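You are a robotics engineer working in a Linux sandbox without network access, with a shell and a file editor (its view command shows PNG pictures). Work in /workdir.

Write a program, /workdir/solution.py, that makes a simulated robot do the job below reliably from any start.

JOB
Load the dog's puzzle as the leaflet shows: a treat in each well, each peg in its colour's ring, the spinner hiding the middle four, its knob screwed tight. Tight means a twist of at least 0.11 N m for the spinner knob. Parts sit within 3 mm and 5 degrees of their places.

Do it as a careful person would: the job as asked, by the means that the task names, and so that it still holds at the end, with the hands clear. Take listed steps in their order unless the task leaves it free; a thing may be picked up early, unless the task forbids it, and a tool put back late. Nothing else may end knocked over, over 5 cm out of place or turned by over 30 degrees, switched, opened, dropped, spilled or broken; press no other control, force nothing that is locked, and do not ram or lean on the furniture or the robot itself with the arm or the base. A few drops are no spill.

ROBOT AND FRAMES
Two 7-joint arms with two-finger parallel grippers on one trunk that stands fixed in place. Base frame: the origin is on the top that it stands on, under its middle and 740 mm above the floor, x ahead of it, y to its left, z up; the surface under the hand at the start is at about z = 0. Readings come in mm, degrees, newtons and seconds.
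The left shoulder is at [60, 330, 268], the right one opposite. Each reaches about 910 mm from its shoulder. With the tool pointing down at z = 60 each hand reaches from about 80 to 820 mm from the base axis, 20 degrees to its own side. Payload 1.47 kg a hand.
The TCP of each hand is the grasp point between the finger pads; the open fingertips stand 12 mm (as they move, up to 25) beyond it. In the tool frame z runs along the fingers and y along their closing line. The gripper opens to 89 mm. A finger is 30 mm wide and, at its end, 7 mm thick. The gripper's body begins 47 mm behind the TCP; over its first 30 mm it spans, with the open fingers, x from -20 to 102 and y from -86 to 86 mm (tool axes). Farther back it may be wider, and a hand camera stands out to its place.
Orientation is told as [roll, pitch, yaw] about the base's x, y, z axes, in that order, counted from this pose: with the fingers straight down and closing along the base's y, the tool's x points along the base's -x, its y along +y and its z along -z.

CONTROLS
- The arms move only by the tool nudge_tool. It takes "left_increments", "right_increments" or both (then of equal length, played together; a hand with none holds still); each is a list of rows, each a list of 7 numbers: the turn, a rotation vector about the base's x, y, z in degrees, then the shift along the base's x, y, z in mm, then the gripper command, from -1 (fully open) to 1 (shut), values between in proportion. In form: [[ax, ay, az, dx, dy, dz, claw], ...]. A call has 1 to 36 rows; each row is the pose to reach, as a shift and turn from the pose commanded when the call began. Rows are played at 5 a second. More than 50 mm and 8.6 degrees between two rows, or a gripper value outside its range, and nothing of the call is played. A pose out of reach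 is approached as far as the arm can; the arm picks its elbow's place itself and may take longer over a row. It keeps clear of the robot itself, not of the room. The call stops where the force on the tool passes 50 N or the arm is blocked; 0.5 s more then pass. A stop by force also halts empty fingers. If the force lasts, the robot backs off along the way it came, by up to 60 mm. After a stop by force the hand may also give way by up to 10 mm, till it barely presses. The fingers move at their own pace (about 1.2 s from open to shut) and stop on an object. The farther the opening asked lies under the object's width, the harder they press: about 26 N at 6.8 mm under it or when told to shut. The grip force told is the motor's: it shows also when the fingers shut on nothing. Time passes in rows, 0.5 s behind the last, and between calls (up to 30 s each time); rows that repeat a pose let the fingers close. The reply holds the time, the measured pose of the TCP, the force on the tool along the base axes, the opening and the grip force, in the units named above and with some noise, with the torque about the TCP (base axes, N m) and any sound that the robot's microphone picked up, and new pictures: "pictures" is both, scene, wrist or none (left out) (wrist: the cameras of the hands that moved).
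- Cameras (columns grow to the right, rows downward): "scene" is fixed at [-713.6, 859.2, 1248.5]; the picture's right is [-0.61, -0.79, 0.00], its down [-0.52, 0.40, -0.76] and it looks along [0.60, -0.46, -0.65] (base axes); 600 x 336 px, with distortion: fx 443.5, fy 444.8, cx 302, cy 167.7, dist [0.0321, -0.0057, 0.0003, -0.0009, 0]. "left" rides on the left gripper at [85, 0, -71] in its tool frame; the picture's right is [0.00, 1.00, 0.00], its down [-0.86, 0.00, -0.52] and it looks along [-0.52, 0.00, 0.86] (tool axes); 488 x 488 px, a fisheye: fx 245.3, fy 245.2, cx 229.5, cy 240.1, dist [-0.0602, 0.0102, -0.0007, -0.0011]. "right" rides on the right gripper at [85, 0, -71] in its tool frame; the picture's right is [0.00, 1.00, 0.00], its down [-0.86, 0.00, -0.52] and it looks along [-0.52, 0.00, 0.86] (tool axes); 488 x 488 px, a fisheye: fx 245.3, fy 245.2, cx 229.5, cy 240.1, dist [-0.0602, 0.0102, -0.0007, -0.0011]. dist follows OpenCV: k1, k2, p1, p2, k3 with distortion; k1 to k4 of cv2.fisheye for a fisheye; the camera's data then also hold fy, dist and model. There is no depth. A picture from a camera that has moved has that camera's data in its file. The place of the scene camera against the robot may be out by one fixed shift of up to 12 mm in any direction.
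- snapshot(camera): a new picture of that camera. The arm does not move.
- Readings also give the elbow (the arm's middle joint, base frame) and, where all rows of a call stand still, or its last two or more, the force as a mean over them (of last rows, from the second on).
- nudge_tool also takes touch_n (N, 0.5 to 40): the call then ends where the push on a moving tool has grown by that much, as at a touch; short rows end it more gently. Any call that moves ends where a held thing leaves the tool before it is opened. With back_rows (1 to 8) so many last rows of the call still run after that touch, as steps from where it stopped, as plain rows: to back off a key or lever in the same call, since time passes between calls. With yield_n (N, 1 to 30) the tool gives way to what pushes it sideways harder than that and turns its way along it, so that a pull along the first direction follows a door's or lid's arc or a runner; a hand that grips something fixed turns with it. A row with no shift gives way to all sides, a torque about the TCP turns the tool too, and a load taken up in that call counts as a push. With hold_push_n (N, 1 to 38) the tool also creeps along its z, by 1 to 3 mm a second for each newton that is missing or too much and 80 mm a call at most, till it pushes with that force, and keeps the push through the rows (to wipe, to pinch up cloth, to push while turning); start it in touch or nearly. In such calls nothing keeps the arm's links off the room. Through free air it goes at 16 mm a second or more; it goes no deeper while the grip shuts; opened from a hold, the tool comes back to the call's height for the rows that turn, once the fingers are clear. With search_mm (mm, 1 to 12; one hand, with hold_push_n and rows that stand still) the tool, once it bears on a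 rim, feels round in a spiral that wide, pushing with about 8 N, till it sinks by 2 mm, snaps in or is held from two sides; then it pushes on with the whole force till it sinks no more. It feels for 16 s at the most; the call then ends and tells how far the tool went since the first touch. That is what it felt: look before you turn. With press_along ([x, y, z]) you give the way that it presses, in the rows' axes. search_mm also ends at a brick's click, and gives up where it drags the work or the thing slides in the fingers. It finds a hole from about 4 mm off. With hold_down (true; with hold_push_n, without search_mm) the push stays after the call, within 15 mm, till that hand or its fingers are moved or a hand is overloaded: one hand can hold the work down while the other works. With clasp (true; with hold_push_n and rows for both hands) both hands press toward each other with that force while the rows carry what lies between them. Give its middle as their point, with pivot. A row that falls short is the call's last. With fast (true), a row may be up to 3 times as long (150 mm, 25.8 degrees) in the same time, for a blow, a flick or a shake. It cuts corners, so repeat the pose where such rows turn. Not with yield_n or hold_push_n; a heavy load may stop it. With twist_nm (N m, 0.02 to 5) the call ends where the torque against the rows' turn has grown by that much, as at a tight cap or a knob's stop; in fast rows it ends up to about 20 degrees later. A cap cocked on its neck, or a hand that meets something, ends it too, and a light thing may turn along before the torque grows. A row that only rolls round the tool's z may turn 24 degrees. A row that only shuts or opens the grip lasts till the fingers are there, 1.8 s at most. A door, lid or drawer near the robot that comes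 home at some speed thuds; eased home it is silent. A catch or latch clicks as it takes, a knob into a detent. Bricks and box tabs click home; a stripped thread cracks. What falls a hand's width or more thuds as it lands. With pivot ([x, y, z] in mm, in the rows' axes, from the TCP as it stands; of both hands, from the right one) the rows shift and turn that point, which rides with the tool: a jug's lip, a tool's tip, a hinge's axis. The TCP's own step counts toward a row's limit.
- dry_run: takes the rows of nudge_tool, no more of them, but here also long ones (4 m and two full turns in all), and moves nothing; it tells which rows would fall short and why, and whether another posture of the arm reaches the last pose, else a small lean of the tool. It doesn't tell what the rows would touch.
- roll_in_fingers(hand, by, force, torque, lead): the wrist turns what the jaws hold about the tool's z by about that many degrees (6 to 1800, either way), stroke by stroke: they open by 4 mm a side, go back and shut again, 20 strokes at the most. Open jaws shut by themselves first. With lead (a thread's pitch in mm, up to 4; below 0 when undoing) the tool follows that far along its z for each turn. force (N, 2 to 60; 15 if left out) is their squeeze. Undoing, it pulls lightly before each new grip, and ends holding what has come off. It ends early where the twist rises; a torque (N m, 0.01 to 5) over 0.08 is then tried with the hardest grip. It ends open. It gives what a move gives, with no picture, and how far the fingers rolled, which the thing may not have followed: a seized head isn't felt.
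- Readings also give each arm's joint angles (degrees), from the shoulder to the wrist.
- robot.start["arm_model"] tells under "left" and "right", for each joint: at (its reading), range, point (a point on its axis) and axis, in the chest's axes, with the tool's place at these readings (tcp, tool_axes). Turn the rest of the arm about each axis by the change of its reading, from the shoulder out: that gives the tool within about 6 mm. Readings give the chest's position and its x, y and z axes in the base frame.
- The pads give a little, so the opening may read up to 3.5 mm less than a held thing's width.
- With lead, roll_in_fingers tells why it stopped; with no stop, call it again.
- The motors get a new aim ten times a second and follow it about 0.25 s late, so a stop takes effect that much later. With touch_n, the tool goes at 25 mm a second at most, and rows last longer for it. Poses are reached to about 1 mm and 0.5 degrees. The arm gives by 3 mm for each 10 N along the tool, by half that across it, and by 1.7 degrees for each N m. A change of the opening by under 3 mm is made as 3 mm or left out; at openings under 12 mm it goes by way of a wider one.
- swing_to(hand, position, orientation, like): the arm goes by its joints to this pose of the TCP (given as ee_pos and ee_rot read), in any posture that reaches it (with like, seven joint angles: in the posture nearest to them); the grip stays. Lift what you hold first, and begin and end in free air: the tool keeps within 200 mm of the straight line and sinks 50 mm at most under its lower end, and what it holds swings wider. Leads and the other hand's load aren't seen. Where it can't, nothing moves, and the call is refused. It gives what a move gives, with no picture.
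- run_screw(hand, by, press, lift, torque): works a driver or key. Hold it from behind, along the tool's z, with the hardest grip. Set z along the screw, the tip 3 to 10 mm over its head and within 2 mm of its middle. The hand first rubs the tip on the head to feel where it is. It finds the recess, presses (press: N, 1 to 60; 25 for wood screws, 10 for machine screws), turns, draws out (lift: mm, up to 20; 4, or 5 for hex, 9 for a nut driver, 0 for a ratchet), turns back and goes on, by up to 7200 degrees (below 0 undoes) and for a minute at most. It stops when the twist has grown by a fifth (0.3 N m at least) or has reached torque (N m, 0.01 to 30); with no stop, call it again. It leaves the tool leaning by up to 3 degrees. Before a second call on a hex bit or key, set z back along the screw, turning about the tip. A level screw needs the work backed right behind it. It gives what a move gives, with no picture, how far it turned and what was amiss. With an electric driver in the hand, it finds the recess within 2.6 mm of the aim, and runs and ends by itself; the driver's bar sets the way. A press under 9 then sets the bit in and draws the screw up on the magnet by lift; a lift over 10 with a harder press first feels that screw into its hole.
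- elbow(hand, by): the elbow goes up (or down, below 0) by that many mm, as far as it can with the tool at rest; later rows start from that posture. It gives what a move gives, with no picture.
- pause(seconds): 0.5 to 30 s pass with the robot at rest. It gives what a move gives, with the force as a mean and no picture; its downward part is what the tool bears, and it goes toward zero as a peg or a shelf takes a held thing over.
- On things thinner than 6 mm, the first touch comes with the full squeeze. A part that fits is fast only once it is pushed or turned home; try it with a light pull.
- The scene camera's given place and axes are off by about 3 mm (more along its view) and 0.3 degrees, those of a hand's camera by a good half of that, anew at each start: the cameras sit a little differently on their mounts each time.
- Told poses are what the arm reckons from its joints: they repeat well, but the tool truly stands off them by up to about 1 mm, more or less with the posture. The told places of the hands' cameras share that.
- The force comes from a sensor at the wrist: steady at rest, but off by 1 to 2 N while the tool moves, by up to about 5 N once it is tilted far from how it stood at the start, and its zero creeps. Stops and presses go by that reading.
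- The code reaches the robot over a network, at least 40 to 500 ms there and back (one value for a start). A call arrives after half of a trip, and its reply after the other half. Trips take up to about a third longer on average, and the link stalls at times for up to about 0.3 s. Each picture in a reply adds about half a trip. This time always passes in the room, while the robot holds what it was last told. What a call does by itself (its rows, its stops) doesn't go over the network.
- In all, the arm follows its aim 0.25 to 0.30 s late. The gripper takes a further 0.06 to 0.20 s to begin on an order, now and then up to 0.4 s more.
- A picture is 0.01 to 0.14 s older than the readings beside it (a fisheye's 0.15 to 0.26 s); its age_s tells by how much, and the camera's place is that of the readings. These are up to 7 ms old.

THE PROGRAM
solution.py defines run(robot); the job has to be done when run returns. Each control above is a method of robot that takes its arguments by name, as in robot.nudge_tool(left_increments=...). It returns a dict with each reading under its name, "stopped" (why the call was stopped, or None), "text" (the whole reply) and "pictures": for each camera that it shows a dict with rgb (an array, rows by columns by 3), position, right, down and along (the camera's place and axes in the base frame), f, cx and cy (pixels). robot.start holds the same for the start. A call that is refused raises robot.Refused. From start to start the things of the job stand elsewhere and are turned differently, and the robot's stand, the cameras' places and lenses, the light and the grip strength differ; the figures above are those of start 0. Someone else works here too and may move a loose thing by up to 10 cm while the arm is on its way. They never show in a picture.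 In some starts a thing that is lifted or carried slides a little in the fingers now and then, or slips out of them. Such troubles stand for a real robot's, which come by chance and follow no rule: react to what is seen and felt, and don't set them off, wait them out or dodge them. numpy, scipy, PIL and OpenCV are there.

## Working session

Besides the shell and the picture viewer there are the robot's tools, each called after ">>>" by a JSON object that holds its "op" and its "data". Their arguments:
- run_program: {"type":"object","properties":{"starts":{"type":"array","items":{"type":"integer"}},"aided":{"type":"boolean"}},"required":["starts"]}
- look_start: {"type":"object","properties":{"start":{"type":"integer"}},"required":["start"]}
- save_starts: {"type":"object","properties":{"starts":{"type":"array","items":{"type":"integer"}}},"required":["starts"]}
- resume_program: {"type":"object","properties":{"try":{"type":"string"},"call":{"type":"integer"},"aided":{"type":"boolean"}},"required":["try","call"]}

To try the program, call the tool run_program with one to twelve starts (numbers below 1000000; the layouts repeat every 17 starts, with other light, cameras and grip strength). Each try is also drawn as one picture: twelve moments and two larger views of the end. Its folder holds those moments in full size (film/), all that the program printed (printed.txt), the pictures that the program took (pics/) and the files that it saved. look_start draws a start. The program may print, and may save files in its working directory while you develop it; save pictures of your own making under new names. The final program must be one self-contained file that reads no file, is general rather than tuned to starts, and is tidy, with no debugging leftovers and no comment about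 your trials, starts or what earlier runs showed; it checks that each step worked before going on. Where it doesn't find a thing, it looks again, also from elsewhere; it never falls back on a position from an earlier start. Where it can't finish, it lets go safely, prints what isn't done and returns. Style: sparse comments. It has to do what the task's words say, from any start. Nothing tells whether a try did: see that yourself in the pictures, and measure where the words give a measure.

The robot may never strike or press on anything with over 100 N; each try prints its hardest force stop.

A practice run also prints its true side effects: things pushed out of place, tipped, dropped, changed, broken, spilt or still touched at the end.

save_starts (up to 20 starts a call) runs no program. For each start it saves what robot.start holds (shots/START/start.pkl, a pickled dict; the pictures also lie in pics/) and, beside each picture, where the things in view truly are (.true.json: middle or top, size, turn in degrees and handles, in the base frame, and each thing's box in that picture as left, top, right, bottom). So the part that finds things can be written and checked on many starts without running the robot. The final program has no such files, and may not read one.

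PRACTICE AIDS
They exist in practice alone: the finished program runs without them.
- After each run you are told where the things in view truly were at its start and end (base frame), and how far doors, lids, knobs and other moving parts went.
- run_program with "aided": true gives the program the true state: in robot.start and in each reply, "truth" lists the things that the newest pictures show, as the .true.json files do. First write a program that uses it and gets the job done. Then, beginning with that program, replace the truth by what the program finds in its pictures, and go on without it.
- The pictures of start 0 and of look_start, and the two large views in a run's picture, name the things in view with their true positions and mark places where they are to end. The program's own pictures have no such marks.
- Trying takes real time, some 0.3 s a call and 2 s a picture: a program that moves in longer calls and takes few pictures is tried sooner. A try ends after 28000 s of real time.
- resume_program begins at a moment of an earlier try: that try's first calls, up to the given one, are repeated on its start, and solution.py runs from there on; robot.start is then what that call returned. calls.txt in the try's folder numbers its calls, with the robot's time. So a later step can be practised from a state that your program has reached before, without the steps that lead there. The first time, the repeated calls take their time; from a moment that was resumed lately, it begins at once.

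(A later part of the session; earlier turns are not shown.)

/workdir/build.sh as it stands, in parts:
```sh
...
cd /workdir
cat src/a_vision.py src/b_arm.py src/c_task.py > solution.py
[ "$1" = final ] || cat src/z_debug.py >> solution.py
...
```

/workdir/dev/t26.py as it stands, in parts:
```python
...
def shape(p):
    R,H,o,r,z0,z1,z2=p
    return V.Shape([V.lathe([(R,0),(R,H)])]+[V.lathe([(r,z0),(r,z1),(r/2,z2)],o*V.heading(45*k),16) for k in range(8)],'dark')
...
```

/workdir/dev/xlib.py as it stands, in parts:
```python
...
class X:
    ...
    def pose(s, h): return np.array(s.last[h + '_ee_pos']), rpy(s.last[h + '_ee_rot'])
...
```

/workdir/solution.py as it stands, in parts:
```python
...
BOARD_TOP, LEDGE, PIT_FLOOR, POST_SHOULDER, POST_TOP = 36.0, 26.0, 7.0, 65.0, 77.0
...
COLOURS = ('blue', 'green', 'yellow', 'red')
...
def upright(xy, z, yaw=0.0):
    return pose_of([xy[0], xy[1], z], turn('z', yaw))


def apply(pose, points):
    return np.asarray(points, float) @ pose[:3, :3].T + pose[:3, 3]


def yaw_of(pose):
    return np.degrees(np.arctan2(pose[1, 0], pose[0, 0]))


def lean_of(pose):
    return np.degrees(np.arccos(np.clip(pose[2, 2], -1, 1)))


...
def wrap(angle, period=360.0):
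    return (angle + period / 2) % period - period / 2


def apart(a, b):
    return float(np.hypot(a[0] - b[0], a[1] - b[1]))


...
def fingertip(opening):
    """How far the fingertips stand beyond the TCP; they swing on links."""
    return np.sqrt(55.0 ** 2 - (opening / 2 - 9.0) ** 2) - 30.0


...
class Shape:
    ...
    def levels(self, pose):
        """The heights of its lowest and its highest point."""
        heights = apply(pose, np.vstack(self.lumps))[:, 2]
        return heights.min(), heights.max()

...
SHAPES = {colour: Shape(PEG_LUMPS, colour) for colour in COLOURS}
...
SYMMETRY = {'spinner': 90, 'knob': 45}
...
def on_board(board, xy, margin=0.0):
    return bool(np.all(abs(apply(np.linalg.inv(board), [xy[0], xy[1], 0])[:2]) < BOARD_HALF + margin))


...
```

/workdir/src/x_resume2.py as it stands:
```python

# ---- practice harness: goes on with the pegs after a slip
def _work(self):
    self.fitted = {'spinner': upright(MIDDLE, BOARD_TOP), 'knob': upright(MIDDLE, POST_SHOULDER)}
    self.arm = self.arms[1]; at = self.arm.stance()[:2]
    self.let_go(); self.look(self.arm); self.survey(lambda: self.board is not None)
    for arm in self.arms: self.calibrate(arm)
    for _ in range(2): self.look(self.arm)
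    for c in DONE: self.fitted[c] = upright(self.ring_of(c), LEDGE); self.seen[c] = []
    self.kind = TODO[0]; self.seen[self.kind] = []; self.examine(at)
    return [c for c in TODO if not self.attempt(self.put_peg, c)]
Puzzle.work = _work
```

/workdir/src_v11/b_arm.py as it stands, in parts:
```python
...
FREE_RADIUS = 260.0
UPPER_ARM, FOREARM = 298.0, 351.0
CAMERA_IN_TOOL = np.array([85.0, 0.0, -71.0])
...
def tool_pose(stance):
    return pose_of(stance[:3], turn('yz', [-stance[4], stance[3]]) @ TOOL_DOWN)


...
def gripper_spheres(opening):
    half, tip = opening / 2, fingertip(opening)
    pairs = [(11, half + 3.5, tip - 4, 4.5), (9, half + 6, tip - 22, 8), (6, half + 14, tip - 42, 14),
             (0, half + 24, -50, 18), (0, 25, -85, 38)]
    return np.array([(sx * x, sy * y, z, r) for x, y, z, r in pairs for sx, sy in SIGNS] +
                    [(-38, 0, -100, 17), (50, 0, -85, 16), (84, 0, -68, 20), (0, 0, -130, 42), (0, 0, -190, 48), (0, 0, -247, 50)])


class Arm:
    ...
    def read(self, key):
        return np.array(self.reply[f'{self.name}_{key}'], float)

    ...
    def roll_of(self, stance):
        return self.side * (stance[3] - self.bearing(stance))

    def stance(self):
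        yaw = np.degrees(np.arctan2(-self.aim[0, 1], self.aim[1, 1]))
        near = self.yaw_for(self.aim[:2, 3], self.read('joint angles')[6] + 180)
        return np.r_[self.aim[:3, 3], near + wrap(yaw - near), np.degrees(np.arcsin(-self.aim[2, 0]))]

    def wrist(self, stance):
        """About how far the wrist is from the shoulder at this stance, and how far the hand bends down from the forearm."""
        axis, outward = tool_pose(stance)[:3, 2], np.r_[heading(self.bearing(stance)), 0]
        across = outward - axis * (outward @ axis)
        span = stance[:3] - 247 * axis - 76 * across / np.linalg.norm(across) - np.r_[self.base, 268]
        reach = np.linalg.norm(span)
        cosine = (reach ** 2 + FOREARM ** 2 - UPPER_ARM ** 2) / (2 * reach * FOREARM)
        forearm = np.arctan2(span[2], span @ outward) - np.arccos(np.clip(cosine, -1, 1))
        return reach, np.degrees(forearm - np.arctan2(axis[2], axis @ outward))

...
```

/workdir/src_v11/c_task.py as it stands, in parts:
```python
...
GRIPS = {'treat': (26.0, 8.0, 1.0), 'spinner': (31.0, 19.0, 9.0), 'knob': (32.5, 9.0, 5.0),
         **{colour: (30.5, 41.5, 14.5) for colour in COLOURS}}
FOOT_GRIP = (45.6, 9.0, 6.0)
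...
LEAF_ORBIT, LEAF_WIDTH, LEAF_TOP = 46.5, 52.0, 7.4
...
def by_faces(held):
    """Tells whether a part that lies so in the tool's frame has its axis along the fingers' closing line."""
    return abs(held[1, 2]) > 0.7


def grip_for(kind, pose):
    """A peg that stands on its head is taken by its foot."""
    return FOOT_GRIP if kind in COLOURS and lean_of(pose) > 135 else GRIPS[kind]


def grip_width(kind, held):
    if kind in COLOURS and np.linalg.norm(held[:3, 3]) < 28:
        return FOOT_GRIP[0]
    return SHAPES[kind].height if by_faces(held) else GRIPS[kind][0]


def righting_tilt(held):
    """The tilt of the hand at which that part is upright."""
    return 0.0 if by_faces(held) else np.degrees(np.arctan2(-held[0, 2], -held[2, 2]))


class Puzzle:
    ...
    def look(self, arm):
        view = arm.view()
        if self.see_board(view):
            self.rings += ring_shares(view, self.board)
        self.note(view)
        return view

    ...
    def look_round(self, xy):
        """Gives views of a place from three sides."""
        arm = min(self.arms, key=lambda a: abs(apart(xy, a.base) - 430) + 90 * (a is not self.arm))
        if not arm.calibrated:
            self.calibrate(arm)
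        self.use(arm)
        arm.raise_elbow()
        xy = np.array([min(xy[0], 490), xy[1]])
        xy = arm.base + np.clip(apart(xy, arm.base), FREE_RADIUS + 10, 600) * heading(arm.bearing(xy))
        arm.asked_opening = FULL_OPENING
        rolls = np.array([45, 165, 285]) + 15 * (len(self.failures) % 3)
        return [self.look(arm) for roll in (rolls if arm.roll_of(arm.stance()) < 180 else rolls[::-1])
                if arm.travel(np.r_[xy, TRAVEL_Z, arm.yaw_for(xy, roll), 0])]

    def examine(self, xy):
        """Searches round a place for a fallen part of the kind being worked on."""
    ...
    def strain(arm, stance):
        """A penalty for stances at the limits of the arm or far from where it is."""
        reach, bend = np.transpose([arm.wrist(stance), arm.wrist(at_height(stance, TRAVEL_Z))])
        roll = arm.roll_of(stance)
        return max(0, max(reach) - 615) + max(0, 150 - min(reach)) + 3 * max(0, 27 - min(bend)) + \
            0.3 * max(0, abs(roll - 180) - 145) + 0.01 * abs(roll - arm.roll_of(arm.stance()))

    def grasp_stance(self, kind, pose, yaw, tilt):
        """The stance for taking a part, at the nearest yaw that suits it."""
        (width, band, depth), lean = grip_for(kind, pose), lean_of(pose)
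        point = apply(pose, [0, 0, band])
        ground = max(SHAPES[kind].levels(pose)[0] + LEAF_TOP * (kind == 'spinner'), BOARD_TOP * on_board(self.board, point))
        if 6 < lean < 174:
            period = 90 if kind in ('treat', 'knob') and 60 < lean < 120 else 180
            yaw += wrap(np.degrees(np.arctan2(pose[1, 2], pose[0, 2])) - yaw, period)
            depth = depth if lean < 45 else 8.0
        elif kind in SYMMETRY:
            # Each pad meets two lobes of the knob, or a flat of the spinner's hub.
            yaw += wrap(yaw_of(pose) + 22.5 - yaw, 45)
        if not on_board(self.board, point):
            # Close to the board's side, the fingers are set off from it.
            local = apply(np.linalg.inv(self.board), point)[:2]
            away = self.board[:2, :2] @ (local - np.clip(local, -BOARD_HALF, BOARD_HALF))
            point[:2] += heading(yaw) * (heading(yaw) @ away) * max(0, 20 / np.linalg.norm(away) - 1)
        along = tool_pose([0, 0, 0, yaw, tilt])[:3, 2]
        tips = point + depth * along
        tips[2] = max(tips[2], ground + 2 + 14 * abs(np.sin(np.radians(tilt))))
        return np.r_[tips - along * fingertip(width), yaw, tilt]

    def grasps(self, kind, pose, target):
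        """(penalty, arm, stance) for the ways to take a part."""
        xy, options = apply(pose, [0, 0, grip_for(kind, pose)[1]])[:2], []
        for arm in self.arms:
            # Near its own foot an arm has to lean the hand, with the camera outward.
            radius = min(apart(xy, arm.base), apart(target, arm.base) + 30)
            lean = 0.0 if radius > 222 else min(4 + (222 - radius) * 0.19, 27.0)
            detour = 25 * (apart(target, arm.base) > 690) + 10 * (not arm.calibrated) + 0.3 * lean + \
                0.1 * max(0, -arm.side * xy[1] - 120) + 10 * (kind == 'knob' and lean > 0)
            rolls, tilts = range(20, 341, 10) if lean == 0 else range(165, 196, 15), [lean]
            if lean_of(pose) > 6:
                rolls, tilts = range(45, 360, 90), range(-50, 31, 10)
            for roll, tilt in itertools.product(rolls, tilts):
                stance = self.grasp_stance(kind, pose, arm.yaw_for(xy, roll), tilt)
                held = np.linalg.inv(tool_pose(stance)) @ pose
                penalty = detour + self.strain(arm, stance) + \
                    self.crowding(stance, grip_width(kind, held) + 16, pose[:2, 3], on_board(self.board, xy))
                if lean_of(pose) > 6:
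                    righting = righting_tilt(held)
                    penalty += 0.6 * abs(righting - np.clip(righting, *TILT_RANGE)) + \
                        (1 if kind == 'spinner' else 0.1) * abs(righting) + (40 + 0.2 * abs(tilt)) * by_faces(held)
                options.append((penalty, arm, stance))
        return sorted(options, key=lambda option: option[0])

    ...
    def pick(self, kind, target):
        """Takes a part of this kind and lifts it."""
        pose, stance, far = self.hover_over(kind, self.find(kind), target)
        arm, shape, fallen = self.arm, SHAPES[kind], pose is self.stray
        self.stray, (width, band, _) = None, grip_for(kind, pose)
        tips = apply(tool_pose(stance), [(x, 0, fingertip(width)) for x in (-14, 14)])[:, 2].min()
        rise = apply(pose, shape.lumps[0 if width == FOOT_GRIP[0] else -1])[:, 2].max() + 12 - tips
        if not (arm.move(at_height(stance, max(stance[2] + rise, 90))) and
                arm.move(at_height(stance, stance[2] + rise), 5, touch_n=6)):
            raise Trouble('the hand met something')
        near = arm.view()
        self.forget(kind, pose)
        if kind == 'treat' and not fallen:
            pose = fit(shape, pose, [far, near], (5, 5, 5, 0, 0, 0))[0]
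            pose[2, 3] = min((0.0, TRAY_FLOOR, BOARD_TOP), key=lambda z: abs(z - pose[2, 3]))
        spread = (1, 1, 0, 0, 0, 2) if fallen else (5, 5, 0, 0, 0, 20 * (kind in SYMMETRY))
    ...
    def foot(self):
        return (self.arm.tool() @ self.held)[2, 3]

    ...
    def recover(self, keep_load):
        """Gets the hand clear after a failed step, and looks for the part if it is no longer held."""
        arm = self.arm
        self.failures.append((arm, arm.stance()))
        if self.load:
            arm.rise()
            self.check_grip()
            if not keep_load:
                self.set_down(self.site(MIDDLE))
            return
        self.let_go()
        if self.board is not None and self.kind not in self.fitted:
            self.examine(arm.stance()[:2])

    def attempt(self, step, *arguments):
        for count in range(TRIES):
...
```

```bash
cd /workdir; grep "stray" runs/045_start208/log.txt | cut -c1-150 | head -8; awk '/^#3[0-9] /,/^#69 /' runs/045_start208/log.txt | grep -v "   fit\|   stray" | sed 's/ T[-0-9.]* w/ w/; s/hand would fall short: //; s/, [0-9]*, [0-9, ]*(/.. (/' | cut -c1-210 | awk 'NR%2==1' | head -24;  awk '/^#15[89] /,/^#183 /' runs/045_start208/log.txt | grep -v "   fit\|   stray" | sed 's/ F\[.* w/ w/' | cut -c1-200 | tail -7
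```

```text
   stray yellow from [ 159.28 -267.28   17.  ] mid [ 159.52 -273.69   17.79] lean 104 low -1.9 m0.88
   stray yellow from [ 170.9  -282.49   32.  ] mid [ 160.31 -273.71   18.21] lean 104 low -1.4 m0.92
   stray yellow from [ 162.94 -271.19   21.5 ] mid [ 160.79 -274.06   18.42] lean 102 low -1.8 m0.91
#30 dry right row 18.. (row 18: joint 2, 7 at its end (1 is at the shoulder); short by 2.0 mm and 65.0 degrees; no clear posture reaches the last pose 
#32 t659.9 r travel<park<use<approach<hover_over  p[319.8, -450.2, 259.4] r[0.1, 0.0, -45.0] F[0.6, 0.0, -0.5] w54.0/0.0 J3=-37.3 
#34 dry left row 24.. (row 24: the arm would meet the other arm; short by 19.0 mm and 3.0 degrees; no clear posture reaches the last pose from here)
#36 dry left row 25.. (row 25: joint 1 at its end (1 is at the shoulder); short by 15.0 mm and 1.0 degrees; no clear posture reaches the last pose from here)
#38 dry right row 20.. (row 20: joint 2, 7 at its end (1 is at the shoulder); short by 2.0 mm and 55.0 degrees; no clear posture reaches the last pose from
#40 dry left row 24.. (row 24: the arm would meet the other arm; short by 22.0 mm and 4.0 degrees; no clear posture reaches the last pose from here)
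#42 dry left row 22.. (row 22: joint 7 at its end (1 is at the shoulder); short by 2.0 mm and 17.0 degrees; no clear posture reaches the last pose from here)
#44 dry right row 20.. (row 20: joint 2, 7 at its end (1 is at the shoulder); short by 2.0 mm and 57.0 degrees; no clear posture reaches the last p
#46 dry left row 21.. (row 21: joint 7 at its end (1 is at the shoulder); short by 1.0 mm and 17.0 degrees; no clear posture reaches the last pose from here)
#48 dry right row 14.. (row 14: the arm would meet the robot's body; short by 25.0 mm and 8.0 degrees; no clear posture reaches the last pose from here)
#50 dry right row 11.. (row 11: the arm would meet the robot's body; short by 6.0 mm and 1.0 degrees; no clear posture reaches the last pose from here)
#52 dry right row 13.. (row 13: the arm would meet the robot's body; short by 25.0 mm and 0.0 degrees; no clear posture reaches the last pose from here)
#54 dry left row 22.. (row 22: joint 7 at its end (1 is at the shoulder); short by 1.0 mm and 19.0 degrees; no clear posture reaches the last pose from here)
#56 dry right row 20.. (row 20: joint 2, 7 at its end (1 is at the shoulder); short by 2.0 mm and 55.0 degrees; no clear posture reaches the last pose from
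#58 dry left row 24.. (row 24: the arm would meet the other arm; short by 22.0 mm and 4.0 degrees; no clear posture reaches the last pose from here)
#60 dry left row 22.. (row 22: joint 7 at its end (1 is at the shoulder); short by 2.0 mm and 17.0 degrees; no clear posture reaches the last pose from here)
#62 dry right row 20.. (row 20: joint 2, 7 at its end (1 is at the shoulder); short by 2.0 mm and 57.0 degrees; no clear posture reaches the last p
#64 dry left row 21.. (row 21: joint 7 at its end (1 is at the shoulder); short by 1.0 mm and 17.0 degrees; no clear posture reaches the last pose from here)
#66 dry right row 14.. (row 14: the arm would meet the robot's body; short by 25.0 mm and 8.0 degrees; no clear posture reaches the last pose from here)
#68 dry right row 11.. (row 11: the arm would meet the robot's body; short by 6.0 mm and 1.0 degrees; no clear posture reaches the last pose from here)
#69 t669.1 r grip<let_go<recover<_work  p[320.0, -449.9, 260.4] r[0.0, -0.1, -45.0] F[0.8, 0.0, -0.4] w66.8/0.1 J3=-37.1 
#174 t762.5 l travel<survey<find<pick<fetch  p[329.9, 108.8, 260.1] r[0.0, 0.2, -0.1] w54.8/0.1 J3=11.9 
#176 t766.0 l travel<park<use<survey<find  p[319.4, 450.7, 259.4] r[0.1, -0.1, 44.9] w54.8/0.0 J3=-17.0 
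#177 t769.3 r travel<survey<find<pick<fetch  p[330.0, -109.1, 260.5] r[0.0, -0.1, -0.2] w88.8/0.0 J3=-40.8 
#180 t775.5 r travel<approach<hover_over<pick<fetch  p[159.8, -262.6, 145.2] r[-0.2, -24.1, -131.3] w54.0/0.0 J3=-11.1 
Retrying: not where it was
#182 t780.2 r travel<park<withdraw  p[319.2, -450.3, 259.5] r[-0.1, -0.1, -44.7] w54.0/0.1 J3=-46.5 
Not done: yellow
```

```bash
cd /workdir; diff -rq src src_v11; python3 - <<'E'
p='src/c_task.py'; s=open(p).read()
def rep(old,new):
    global s
    assert s.count(old)==1,(s.count(old),old)
    s=s.replace(old,new)
rep('''def grip_for(kind, pose):
    """A peg that stands on its head is taken by its foot."""
    return FOOT_GRIP if kind in COLOURS and lean_of(pose) > 135 else GRIPS[kind]


def grip_width(kind, held):
    if kind in COLOURS and np.linalg.norm(held[:3, 3]) < 28:
        return FOOT_GRIP[0]
    return SHAPES[kind].height if by_faces(held) else GRIPS[kind][0]
''','''def grip_for(kind, pose, yaw=None):
    """A part that lies along the closing line at this yaw is taken by its faces, and a peg on its head by its foot."""
    if yaw is not None and by_faces(upright((0, 0), 0, -yaw) @ pose):
        return SHAPES[kind].height, SHAPES[kind].height / 2, GRIPS[kind][2]
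    return FOOT_GRIP if kind in COLOURS and lean_of(pose) > 135 else GRIPS[kind]


def grip_width(kind, held):
    if by_faces(held):
        return SHAPES[kind].height
    return FOOT_GRIP[0] if kind in COLOURS and np.linalg.norm(held[:3, 3]) < 28 else GRIPS[kind][0]
''')
rep('''        """Gives views of a place from three sides."""
        arm = min(self.arms, key=lambda a: abs(apart(xy, a.base) - 430) + 90 * (a is not self.arm))
''','''        """Gives views of a place from three sides. Near an arm's foot, only that arm has room to look."""
        arm = min(self.arms, key=lambda a: (apart(xy, a.base) > FREE_RADIUS,
                                            abs(apart(xy, a.base) - 430) + 90 * (a is not self.arm)))
''')
rep('''            0.3 * max(0, abs(roll - 180) - 145) + 0.01 * abs(roll - arm.roll_of(arm.stance()))
''','''            np.interp(abs(roll - 180), (145, 170, 190), (0, 7.5, 100)) + 0.01 * abs(roll - arm.roll_of(arm.stance()))
''')
rep('''        (width, band, depth), lean = grip_for(kind, pose), lean_of(pose)
        point = apply(pose, [0, 0, band])
        ground = max(SHAPES[kind].levels(pose)[0] + LEAF_TOP * (kind == 'spinner'), BOARD_TOP * on_board(self.board, point))
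        if 6 < lean < 174:
            period = 90 if kind in ('treat', 'knob') and 60 < lean < 120 else 180
            yaw += wrap(np.degrees(np.arctan2(pose[1, 2], pose[0, 2])) - yaw, period)
            depth = depth if lean < 45 else 8.0
        elif kind in SYMMETRY:
            # Each pad meets two lobes of the knob, or a flat of the spinner's hub.
            yaw += wrap(yaw_of(pose) + 22.5 - yaw, 45)
''','''        lean = lean_of(pose)
        if 6 < lean < 174:
            period = 90 if kind != 'spinner' and 60 < lean < 120 else 180
            yaw += wrap(np.degrees(np.arctan2(pose[1, 2], pose[0, 2])) - yaw, period)
        elif kind in SYMMETRY:
            # Each pad meets two lobes of the knob, or a flat of the spinner's hub.
            yaw += wrap(yaw_of(pose) + 22.5 - yaw, 45)
        width, band, depth = grip_for(kind, pose, yaw)
        point, depth = apply(pose, [0, 0, band]), 8.0 if 45 <= lean < 174 else depth
        ground = max(SHAPES[kind].levels(pose)[0] + LEAF_TOP * (kind == 'spinner'), BOARD_TOP * on_board(self.board, point))
''')
rep('''range(45, 360, 90), range(-50, 31, 10)''','''range(45, 360, 90), range(-50, 41, 10)''')
rep('''                    righting = righting_tilt(held)
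                    penalty += 0.6''','''                    righting, wrist = righting_tilt(held), apply(tool_pose(stance), [0, 0, -HAND])
                    penalty += 2 * max(0, 210 - min(apart(wrist, a.base) for a in self.arms))
                    penalty += 0.6''')
rep('''        self.stray, (width, band, _) = None, grip_for(kind, pose)
        tips = apply(tool_pose(stance), [(x, 0, fingertip(width)) for x in (-14, 14)])[:, 2].min()
        rise = apply(pose, shape.lumps[0 if width == FOOT_GRIP[0] else -1])[:, 2].max() + 12 - tips
''','''        self.stray, (width, band, _) = None, grip_for(kind, pose, stance[3])
        arm.asked_opening = width + 24
        tips = apply(tool_pose(stance), [(x, 0, fingertip(width)) for x in (-14, 14)])[:, 2].min()
        rise = apply(pose, shape.lumps[0 if width >= FOOT_GRIP[0] else -1])[:, 2].max() + 12 - tips
''')
rep('''            self.examine(arm.stance()[:2])

    def attempt''','''            self.examine(arm.stance()[:2] if self.stray is None else self.stray[:2, 3])

    def attempt''')
open(p,'w').write(s)
p='src/b_arm.py'; s=open(p).read()
rep("UPPER_ARM, FOREARM = 298.0, 351.0","UPPER_ARM, FOREARM, HAND = 298.0, 351.0, 247.0")
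rep("span = stance[:3] - 247 * axis","span = stance[:3] - HAND * axis")
rep("(0, 0, -247, 50)])","(0, 0, -HAND, 50)])")
open(p,'w').write(s)
E
./build.sh; cat src/x_resume2.py >> solution.py; echo "DONE=['blue','green']; TODO=['yellow']; TRIES=4" >> solution.py
```

```text
Only in src: x_resume2.py
```

>>> {"op": "resume_program", "data": {"try": "044_start208", "call": 308}}

```text
start 208: the program ran to its end; ended at 803 s after 95 calls; force stops 0; side effects: none; picture: runs/046_start208/film.png
truly, at the start (base frame, mm): dog puzzle board middle [337.0, -26.0, 39.0], turned 171.0 degrees; dog treat middle [256.0, 381.0, 12.0], turned -84.0 degrees; dog treat middle [258.0, 326.0, 12.0], turned -84.0 degrees; dog treat middle [267.0, 268.0, 12.0], turned -84.0 degrees; dog treat middle [270.0, 209.0, 12.0], turned -84.0 degrees; dog treat middle [314.0, 385.0, 12.0], turned -84.0 degrees; dog treat middle [316.0, 330.0, 12.0], turned -84.0 degrees; dog treat middle [325.0, 275.0, 12.0], turned -84.0 degrees; dog treat middle [328.0, 217.0, 12.0], turned -84.0 degrees; puzzle peg middle [544.0, -378.0, 26.0], turned -70.0 degrees; puzzle peg middle [323.0, -206.0, 26.0], turned 96.0 degrees; puzzle peg middle [211.0, -295.0, 26.0], turned 80.0 degrees; puzzle peg middle [451.0, -285.0, 26.0], turned -73.0 degrees; clover spinner middle [495.0, 288.0, 14.0], turned -132.0 degrees; spinner knob middle [321.0, -405.0, 10.0], turned 19.0 degrees; treat tin middle [292.0, 298.0, 5.0], turned -84.0 degrees
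truly, at the end (base frame, mm): dog puzzle board middle [336.0, -26.0, 39.0], turned 170.0 degrees; dog treat middle [439.0, -96.0, 16.0], turned -106.0 degrees; puzzle peg middle [544.0, -378.0, 26.0], turned -70.0 degrees; puzzle peg middle [159.0, -276.0, 20.0], turned -8.0 degrees; puzzle peg middle [457.0, 7.0, 52.0], turned -118.0 degrees; puzzle peg middle [233.0, 44.0, 52.0], turned 122.0 degrees; clover spinner middle [336.0, -26.0, 50.0], turned 170.0 degrees; spinner knob middle [336.0, -26.0, 75.0], turned 75.0 degrees; treat tin middle [292.0, 298.0, 5.0], turned -84.0 degrees; dog lead middle [695.0, 426.0, 11.0], turned -75.0 degrees
#37 it is not in the fingers
#53 it is not in the fingers
#71 the fingers met something
#92 the fingers met something
#95 Not done: yellow
```

```bash
cd /workdir; cat runs/046_start208/log.txt | head -120; diff -r src src_v11 | head -200
```

```text
#1 t603.0 r grip<let_go<_work  p[322.6, -204.7, 145.2] r[0.0, 0.3, -34.7] F[0.6, 0.1, -0.7] T0.0 w14.1/0.1 J3=-25.1 
   fit refine board [335.81 -26.69  -0.02] yaw -9.4 lean 0.1 d[ 0.01  0.02 -0.02] m0.93
#3 t606.0 r travel<park<use<calibrate<_work  p[320.0, -450.6, 260.0] r[0.1, 0.2, -44.9] F[0.5, -0.4, -0.5] T0.01 w14.1/0.1 J3=-38.3 
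#4 t610.2 l travel<calibrate<_work  p[360.3, -32.6, 189.9] r[0.0, 0.1, -12.3] F[0.5, 0.1, 0.3] T-0.01 w88.8/0.0 J3=-5.1 
   fit refine board [335.34 -26.25  -0.97] yaw -9.4 lean 0.2 d[-0.48  0.47 -0.97] m0.94
#6 t613.6 l travel<calibrate<_work  p[352.0, -7.2, 145.4] r[0.3, 0.1, 47.7] F[0.4, -0.3, 0.2] T0.0 w88.8/0.0 J3=-5.3 
   fit refine board [336.15 -26.85  -1.03] yaw -9.5 lean 0.3 d[ 0.69 -0.53 -1.03] m0.91
#8 t617.1 l travel<calibrate<_work  p[325.3, -4.9, 145.2] r[-0.1, 0.0, 117.6] F[0.6, -0.2, 0.3] T-0.01 w88.8/0.1 J3=-2.4 
   fit refine board [337.05 -26.16  -0.97] yaw -9.4 lean 0.2 d[ 0.75  0.69 -0.97] m0.90
#10 t620.4 l travel<calibrate<_work  p[312.4, -29.9, 144.6] r[-0.3, 0.0, -172.1] F[0.4, -0.3, 0.2] T-0.01 w88.8/0.1 J3=1.1 
   fit refine board [336.9  -24.95  -1.14] yaw -9.5 lean 0.2 d[-0.21  1.14 -1.14] m0.99
   calibrate (array([ 1.94, -0.08, -0.95, -0.32, -0.26, -0.24]), np.float64(0.8980891719745223))
#12 t626.6 l travel<park<use<calibrate<_work  p[319.5, 450.5, 260.5] r[0.0, 0.0, 44.9] F[0.6, -0.4, 0.3] T0.0 w88.8/0.1 J3=-46.7 
#13 t630.5 r travel<calibrate<_work  p[361.6, -20.8, 189.9] r[0.1, -0.1, 7.8] F[0.8, -0.2, -0.2] T0.0 w14.1/0.1 J3=-24.4 
   fit refine board [336.67 -26.94   0.29] yaw -9.5 lean 0.1 d[-0.1  -2.04  0.29] m0.95
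#15 t633.6 r travel<calibrate<_work  p[351.5, -46.8, 144.6] r[-0.2, 0.1, -52.3] F[0.8, -0.3, -0.2] T0.01 w14.1/0.1 J3=-20.6 
   fit refine board [335.29 -26.19   0.5 ] yaw -9.4 lean 0.1 d[-1.41  0.77  0.5 ] m0.93
#17 t637.4 r travel<calibrate<_work  p[322.1, -47.7, 145.0] r[0.0, 0.0, -122.3] F[0.8, -0.2, -0.4] T0.01 w14.1/0.0 J3=-17.3 
   fit refine board [334.91 -24.42   0.38] yaw -9.5 lean 0.2 d[-0.43  1.77  0.38] m0.90
#19 t640.7 r travel<calibrate<_work  p[310.3, -19.4, 145.1] r[-0.1, 0.0, 168.0] F[0.8, -0.3, -0.3] T0.01 w14.1/0.0 J3=-8.0 
   fit refine board [336.46 -23.82   0.54] yaw -9.5 lean 0.1 d[1.47 0.69 0.54] m0.99
   calibrate (array([ 0.59, -0.64,  0.25, -0.08,  0.22,  0.1 ]), np.float64(0.9027355623100304))
   fit refine board [336.03 -25.24   0.05] yaw -9.5 lean 0.0 d[-0.42 -1.37  0.05] m0.99
   fit refine board [335.91 -25.26   0.1 ] yaw -9.5 lean 0.1 d[-0.13  0.01  0.1 ] m0.99
#23 t644.7 r travel<look_round<examine<_work  p[322.5, -204.8, 144.9] r[0.0, -0.1, 100.4] F[0.8, 0.0, -0.4] T0.01 w88.8/0.0 J3=-11.5 
   fit refine board [336.02 -25.83  -0.06] yaw -9.3 lean 0.0 d[ 0.09 -0.54 -0.06] m0.92
#25 t649.8 r travel<look_round<examine<_work  p[322.8, -205.0, 145.2] r[0.0, 0.0, -139.5] F[0.7, -0.1, -0.4] T0.0 w88.8/0.0 J3=-36.3 
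   fit refine board [335.76 -25.32   0.16] yaw -9.5 lean 0.0 d[-0.26  0.54  0.16] m0.99
#27 t654.7 r travel<look_round<examine<_work  p[322.7, -204.9, 144.9] r[0.3, 0.0, -19.3] F[0.9, -0.1, -0.2] T0.01 w88.8/0.0 J3=-56.1 
   fit refine board [335.77 -25.63   0.24] yaw -9.5 lean 0.1 d[-0.   -0.3   0.24] m1.00
   stray yellow from [ 159.52 -267.25   17.  ] mid [ 159.99 -273.75   18.27] lean 103 low -1.5 m0.90
#29 t657.6 r raise_elbow<approach<hover_over<pick<fetch<bring {'by': 300} p[322.4, -204.7, 145.0] r[0.0, 0.0, -19.4] F[0.8, -0.3, -0.4] T0.0 w88.8/0.0 J3=-26.6  right hand out of reach, approached as far as the arm can: row 1
#31 t664.4 r travel<approach<hover_over<pick<fetch  p[167.2, -273.5, 145.8] r[0.1, -29.9, 178.6] F[1.4, 0.1, -0.7] T0.0 w54.0/0.0 J3=-2.1 
#33 t665.6 r move<pick<fetch<bring<put_on  p[167.8, -274.7, 90.1] r[0.1, -30.1, 178.7] F[1.4, 0.2, -0.6] T0.01 w74.8/0.0 J3=-2.1 
#34 t666.7 r move<pick<fetch<bring<put_on {'touch_n': 6} p[166.9, -274.2, 84.2] r[0.1, -30.0, 178.7] F[1.4, 0.0, -0.5] T-0.01 w74.8/0.0 J3=-2.0 
   fit pick yellow [ 159.38 -248.7    24.18] yaw 23.5 lean 103.4 d[-1.09  0.25  0.  ] m0.85
#36 t670.5 r pick<fetch<bring<put_on<put_peg {'touch_n': 5} p[166.4, -273.7, 31.2] r[0.1, -30.0, 179.5] F[1.3, 0.1, -0.7] T0.0 w64.9/0.0 J3=-1.8 
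#37 t672.4 r grip<pick<fetch<bring<put_on  p[166.4, -273.7, 31.2] r[0.1, -30.0, 179.5] F[1.3, 0.3, -0.3] T0.0 w56.5/27.6 J3=-1.8 
Retrying: it is not in the fingers
#38 t674.0 r grip<let_go<recover<_work  p[166.4, -273.7, 31.1] r[0.1, -30.0, 179.5] F[1.2, 0.0, -0.6] T-0.01 w69.9/0.2 J3=-1.8 
#39 t675.7 r move<rise<let_go<recover  p[165.8, -273.3, 144.8] r[0.1, -29.8, 179.5] F[1.2, 0.2, -0.7] T0.0 w69.9/0.1 J3=-2.7 
#40 t680.9 r travel<look_round<examine<recover  p[298.7, -203.0, 144.9] r[-0.1, -0.2, 88.1] F[0.9, -0.1, -0.4] T0.01 w88.8/0.1 J3=28.5 
   fit refine board [336.63 -26.59  -0.32] yaw -9.3 lean 0.0 d[ 0.87 -0.92 -0.32] m0.94
#42 t686.0 r travel<look_round<examine<recover  p[298.7, -202.9, 145.3] r[0.1, 0.0, -152.0] F[0.8, -0.2, -0.3] T0.0 w88.8/0.1 J3=4.4 
   fit refine board [336.58 -25.99  -0.36] yaw -9.5 lean 0.0 d[-0.05  0.62 -0.36] m0.99
#44 t691.0 r travel<look_round<examine<recover  p[298.6, -203.3, 144.9] r[-0.1, 0.0, -32.1] F[0.8, 0.0, -0.2] T0.0 w88.8/0.1 J3=-21.4 
   fit refine board [336.4  -25.8    0.14] yaw -9.4 lean 0.1 d[-0.16  0.2   0.14] m0.99
   stray yellow from [ 158.88 -269.04   16.  ] mid [ 160.29 -275.19   17.9 ] lean 104 low -1.7 m0.93
#47 t696.6 r travel<approach<hover_over<pick<fetch  p[171.2, -275.0, 145.4] r[-0.3, 49.9, -1.2] F[1.9, 0.0, -0.8] T-0.02 w54.8/0.0 J3=-50.8 
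#49 t697.9 r move<pick<fetch<bring<put_on  p[171.7, -275.4, 89.1] r[0.2, 50.3, -1.1] F[1.8, -0.1, -0.8] T-0.03 w74.8/0.1 J3=-57.2 
#50 t699.0 r move<pick<fetch<bring<put_on {'touch_n': 6} p[171.6, -275.5, 82.8] r[0.3, 50.1, -1.1] F[1.8, 0.0, -0.7] T-0.01 w74.8/0.0 J3=-57.7 
   fit pick yellow [ 159.56 -248.75   24.  ] yaw 94.9 lean 103.8 d[-1.27  1.68  0.  ] m0.91
#52 t703.8 r pick<fetch<bring<put_on<put_peg {'touch_n': 5} p[170.3, -274.0, 27.5] r[-0.4, 50.0, -1.8] F[1.8, 0.0, -0.7] T-0.02 w64.9/0.1 J3=-105.4 
#53 t705.6 r grip<pick<fetch<bring<put_on  p[169.5, -273.7, 27.8] r[0.2, 49.8, -1.4] F[2.0, 0.0, -0.5] T-0.03 w56.5/26.9 J3=-105.0 
Retrying: it is not in the fingers
#54 t707.2 r grip<let_go<recover<_work  p[169.5, -273.7, 27.8] r[0.2, 49.8, -1.4] F[1.7, -0.1, -0.8] T-0.02 w69.9/0.1 J3=-105.0 
#55 t708.9 r move<rise<let_go<recover  p[169.8, -274.2, 144.5] r[-0.2, 49.7, -1.6] F[2.0, -0.2, -0.6] T-0.05 w69.9/0.0 J3=-70.5 
#56 t713.4 r travel<look_round<examine<recover  p[301.1, -207.1, 144.8] r[-0.1, -0.2, -47.9] F[0.8, -0.2, -0.1] T0.01 w88.8/0.1 J3=-37.4 
   fit refine board [336.22 -25.7   -0.04] yaw -9.3 lean 0.0 d[-0.18  0.13 -0.04] m0.99
#58 t718.5 r travel<look_round<examine<recover  p[300.3, -206.8, 144.5] r[0.2, 0.1, -167.7] F[0.8, -0.2, -0.3] T0.01 w88.8/0.0 J3=-12.8 
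   fit refine board [336.4  -25.69   0.1 ] yaw -9.5 lean 0.0 d[0.17 0.04 0.1 ] m1.00
#60 t723.8 r travel<look_round<examine<recover  p[300.1, -207.1, 144.8] r[0.1, 0.0, 71.9] F[0.7, -0.3, -0.2] T0.01 w88.8/0.0 J3=11.7 
   fit refine board [337.01 -27.1    0.09] yaw -9.3 lean 0.0 d[ 0.6  -1.4   0.09] m0.99
   stray yellow from [ 157.92 -270.27   16.  ] mid [ 159.17 -276.44   18.07] lean 104 low -1.6 m0.93
#62 t733.7 r travel<park<use<approach<hover_over  p[318.5, -430.8, 251.2] r[0.1, 0.0, -64.3] F[0.9, -0.2, -0.4] T0.0 w54.0/0.0 J3=-46.0 
#63 t735.1 r travel<park<use<approach<hover_over  p[320.2, -450.2, 259.6] r[0.1, 0.1, -44.8] F[1.0, -0.3, -0.4] T0.0 w54.0/0.1 J3=-47.4 
#64 t736.8 l raise_elbow<approach<hover_over<pick<fetch<bring {'by': 300} p[319.6, 449.6, 260.2] r[0.1, 0.0, 44.9] F[0.7, 0.0, 0.3] T0.0 w88.8/0.0 J3=-17.1  left hand out of reach, approached as far as the arm can: row 1
#66 t743.8 l travel<approach<hover_over<pick<fetch  p[166.1, -275.9, 145.1] r[0.2, -30.2, 178.7] F[0.7, 0.2, 0.5] T0.02 w54.8/0.1 J3=124.1 
#68 t745.1 l move<pick<fetch<bring<put_on  p[167.0, -276.3, 90.0] r[0.2, -30.2, 178.6] F[0.7, 0.1, 0.5] T0.0 w74.8/0.2 J3=125.6 
#69 t746.1 l move<pick<fetch<bring<put_on {'touch_n': 6} p[166.3, -276.4, 84.9] r[0.2, -30.2, 178.6] F[0.5, 0.2, 0.5] T0.02 w74.8/0.1 J3=127.4 
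   fit pick yellow [ 158.49 -251.01   24.15] yaw 16.3 lean 103.8 d[-1.22  0.67  0.  ] m0.78
#71 t748.2 l pick<fetch<bring<put_on<put_peg {'touch_n': 5} p[166.4, -276.4, 82.8] r[-0.3, -29.9, 178.9] F[0.6, 0.1, 0.7] T0.0 w64.9/0.1 J3=127.4  left hand out of reach, approached as far as the arm can: row 6 (row 6: the arm would meet the robot's body; short by 8.0 mm and 0.0 degrees)
Retrying: the fingers met something
#72 t749.4 l grip<let_go<recover<_work  p[166.4, -276.3, 82.7] r[0.2, -30.2, 178.6] F[0.7, 0.1, 0.7] T0.01 w78.8/0.0 J3=127.4 
#73 t750.8 l move<rise<let_go<recover  p[166.8, -275.8, 145.0] r[0.2, -30.1, 178.7] F[0.7, 0.3, 0.4] T0.0 w78.8/0.1 J3=124.8 
#74 t757.6 l travel<park<use<look_round<examine  p[319.8, 450.4, 259.8] r[0.2, -0.1, 44.8] F[0.6, 0.0, 0.2] T-0.01 w78.8/0.1 J3=-18.9 
#75 t759.5 r raise_elbow<look_round<examine<recover<_work {'by': 300} p[319.9, -450.0, 259.4] r[-0.1, 0.0, -44.8] F[0.8, -0.4, -0.2] T0.01 w54.0/0.1 J3=-12.7  right hand out of reach, approached as far as the arm can: row 1
#76 t761.9 r travel<look_round<examine<recover  p[300.5, -207.7, 145.6] r[-0.1, 0.1, -18.3] F[0.7, -0.4, -0.3] T0.01 w88.8/0.0 J3=11.0 
   fit refine board [336.84 -26.46   0.29] yaw -9.4 lean 0.1 d[-0.16  0.66  0.29] m1.00
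#78 t767.0 r travel<look_round<examine<recover  p[301.3, -208.5, 145.2] r[-0.1, 0.3, -138.3] F[0.8, -0.2, -0.1] T0.0 w88.8/0.1 J3=34.6 
   fit refine board [336.88 -26.75  -0.74] yaw -9.4 lean 0.1 d[ 0.07 -0.26 -0.74] m0.99
#80 t772.1 r travel<look_round<examine<recover  p[301.5, -208.1, 145.2] r[0.2, -0.1, 101.7] F[0.6, -0.3, -0.3] T0.01 w88.8/0.0 J3=54.3 
   fit refine board [336.87 -27.29  -1.14] yaw -9.4 lean 0.1 d[ 0.02 -0.53 -1.14] m0.96
   stray yellow from [ 157.81 -270.84   16.  ] mid [ 159.73 -276.91   18.01] lean 103 low -1.7 m0.94
#82 t775.2 r raise_elbow<park<use<approach<hover_over<pick {'by': 300} p[301.0, -208.4, 144.9] r[0.2, -0.3, 101.7] F[0.8, -0.5, -0.1] T0.0 w88.8/0.2 J3=15.2  right hand out of reach, approached as far as the arm can: row 1
#83 t782.9 r travel<park<use<approach<hover_over  p[319.9, -450.4, 260.5] r[0.0, 0.4, -44.8] F[0.5, -0.1, -0.3] T0.0 w54.0/0.0 J3=-45.9 
#84 dry left hand would fall short: row 21, 22, 23, 24, 25, 26, 27 (row 21: the arm would meet the other arm; short by 27.0 mm and 1.0 degrees; another posture of the arm reaches the last pose)
#85 t784.6 r raise_elbow<approach<hover_over<pick<fetch<bring {'by': 300} p[320.2, -450.3, 260.7] r[-0.1, 0.3, -44.8] F[0.4, -0.6, 0.0] T0.01 w54.0/0.0 J3=-18.4  right hand out of reach, approached as far as the arm can: row 1
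#87 t790.8 r travel<approach<hover_over<pick<fetch  p[166.6, -276.4, 144.6] r[-0.1, -29.9, 178.8] F[1.2, -0.1, -0.7] T-0.02 w54.0/0.1 J3=28.7 
#89 t792.1 r move<pick<fetch<bring<put_on  p[166.6, -277.6, 89.5] r[0.0, -30.2, 178.8] F[0.9, 0.0, -0.5] T-0.01 w74.8/0.0 J3=33.2 
#90 t793.1 r move<pick<fetch<bring<put_on {'touch_n': 6} p[167.0, -276.7, 83.6] r[-0.1, -30.0, 178.8] F[1.1, -0.3, -0.3] T-0.03 w74.8/0.2 J3=33.8 
   fit pick yellow [ 158.91 -251.51   23.96] yaw 32.1 lean 103.5 d[-1.36  0.61  0.  ] m0.74
#92 t794.7 r pick<fetch<bring<put_on<put_peg {'touch_n': 5} p[166.9, -276.7, 83.6] r[-0.1, -30.0, 178.8] F[1.1, -0.1, -0.4] T-0.02 w64.9/0.0 J3=33.8  right hand out of reach, approached as far as the arm can: row 1 (row 1: the arm would meet the robot's body; short by 4.0 mm and 0.0 degrees)
Retrying: the fingers met something
#93 t796.0 r grip<let_go<withdraw  p[166.9, -276.7, 83.5] r[-0.1, -30.0, 178.8] F[1.1, -0.2, -0.3] T-0.04 w77.9/0.0 J3=33.8 
#94 t797.2 r move<rise<let_go<withdraw  p[166.5, -277.4, 145.6] r[-0.1, -29.8, 178.8] F[1.2, 0.0, -0.5] T-0.01 w77.9/0.0 J3=28.5 
#95 t803.1 r travel<park<withdraw  p[319.7, -450.6, 259.8] r[0.3, 0.0, -44.6] F[0.7, 0.0, -0.5] T0.0 w77.9/0.0 J3=-18.8 
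Not done: yellow
diff -r src/b_arm.py src_v11/b_arm.py
7c7
< UPPER_ARM, FOREARM, HAND = 298.0, 351.0, 247.0
---
> UPPER_ARM, FOREARM = 298.0, 351.0
33c33
<                     [(-38, 0, -100, 17), (50, 0, -85, 16), (84, 0, -68, 20), (0, 0, -130, 42), (0, 0, -190, 48), (0, 0, -HAND, 50)])
---
>                     [(-38, 0, -100, 17), (50, 0, -85, 16), (84, 0, -68, 20), (0, 0, -130, 42), (0, 0, -190, 48), (0, 0, -247, 50)])
72c72
<         span = stance[:3] - HAND * axis - 76 * across / np.linalg.norm(across) - np.r_[self.base, 268]
---
>         span = stance[:3] - 247 * axis - 76 * across / np.linalg.norm(across) - np.r_[self.base, 268]
diff -r src/c_task.py src_v11/c_task.py
26,29c26,27
< def grip_for(kind, pose, yaw=None):
<     """A part that lies along the closing line at this yaw is taken by its faces, and a peg on its head by its foot."""
<     if yaw is not None and by_faces(upright((0, 0), 0, -yaw) @ pose):
<         return SHAPES[kind].height, SHAPES[kind].height / 2, GRIPS[kind][2]
---
> def grip_for(kind, pose):
>     """A peg that stands on its head is taken by its foot."""
34,36c32,34
<     if by_faces(held):
<         return SHAPES[kind].height
<     return FOOT_GRIP[0] if kind in COLOURS and np.linalg.norm(held[:3, 3]) < 28 else GRIPS[kind][0]
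---
>     if kind in COLOURS and np.linalg.norm(held[:3, 3]) < 28:
>         return FOOT_GRIP[0]
>     return SHAPES[kind].height if by_faces(held) else GRIPS[kind][0]
125,127c123,124
<         """Gives views of a place from three sides. Near an arm's foot, only that arm has room to look."""
<         arm = min(self.arms, key=lambda a: (apart(xy, a.base) > FREE_RADIUS,
<                                             abs(apart(xy, a.base) - 430) + 90 * (a is not self.arm)))
---
>         """Gives views of a place from three sides."""
>         arm = min(self.arms, key=lambda a: abs(apart(xy, a.base) - 430) + 90 * (a is not self.arm))
214c211
<             np.interp(abs(roll - 180), (145, 170, 190), (0, 7.5, 100)) + 0.01 * abs(roll - arm.roll_of(arm.stance()))
---
>             0.3 * max(0, abs(roll - 180) - 145) + 0.01 * abs(roll - arm.roll_of(arm.stance()))
218c215,217
<         lean = lean_of(pose)
---
>         (width, band, depth), lean = grip_for(kind, pose), lean_of(pose)
>         point = apply(pose, [0, 0, band])
>         ground = max(SHAPES[kind].levels(pose)[0] + LEAF_TOP * (kind == 'spinner'), BOARD_TOP * on_board(self.board, point))
220c219
<             period = 90 if kind != 'spinner' and 60 < lean < 120 else 180
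---
>             period = 90 if kind in ('treat', 'knob') and 60 < lean < 120 else 180
221a221
>             depth = depth if lean < 45 else 8.0
225,227d224
<         width, band, depth = grip_for(kind, pose, yaw)
<         point, depth = apply(pose, [0, 0, band]), 8.0 if 45 <= lean < 174 else depth
<         ground = max(SHAPES[kind].levels(pose)[0] + LEAF_TOP * (kind == 'spinner'), BOARD_TOP * on_board(self.board, point))
249c246
<                 rolls, tilts = range(45, 360, 90), range(-50, 41, 10)
---
>                 rolls, tilts = range(45, 360, 90), range(-50, 31, 10)
256,257c253
<                     righting, wrist = righting_tilt(held), apply(tool_pose(stance), [0, 0, -HAND])
<                     penalty += 2 * max(0, 210 - min(apart(wrist, a.base) for a in self.arms))
---
>                     righting = righting_tilt(held)
338,339c334
<         self.stray, (width, band, _) = None, grip_for(kind, pose, stance[3])
<         arm.asked_opening = width + 24
---
>         self.stray, (width, band, _) = None, grip_for(kind, pose)
341c336
<         rise = apply(pose, shape.lumps[0 if width >= FOOT_GRIP[0] else -1])[:, 2].max() + 12 - tips
---
>         rise = apply(pose, shape.lumps[0 if width == FOOT_GRIP[0] else -1])[:, 2].max() + 12 - tips
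721c716
<             self.examine(arm.stance()[:2] if self.stray is None else self.stray[:2, 3])
---
>             self.examine(arm.stance()[:2])
Only in src: x_resume2.py
```

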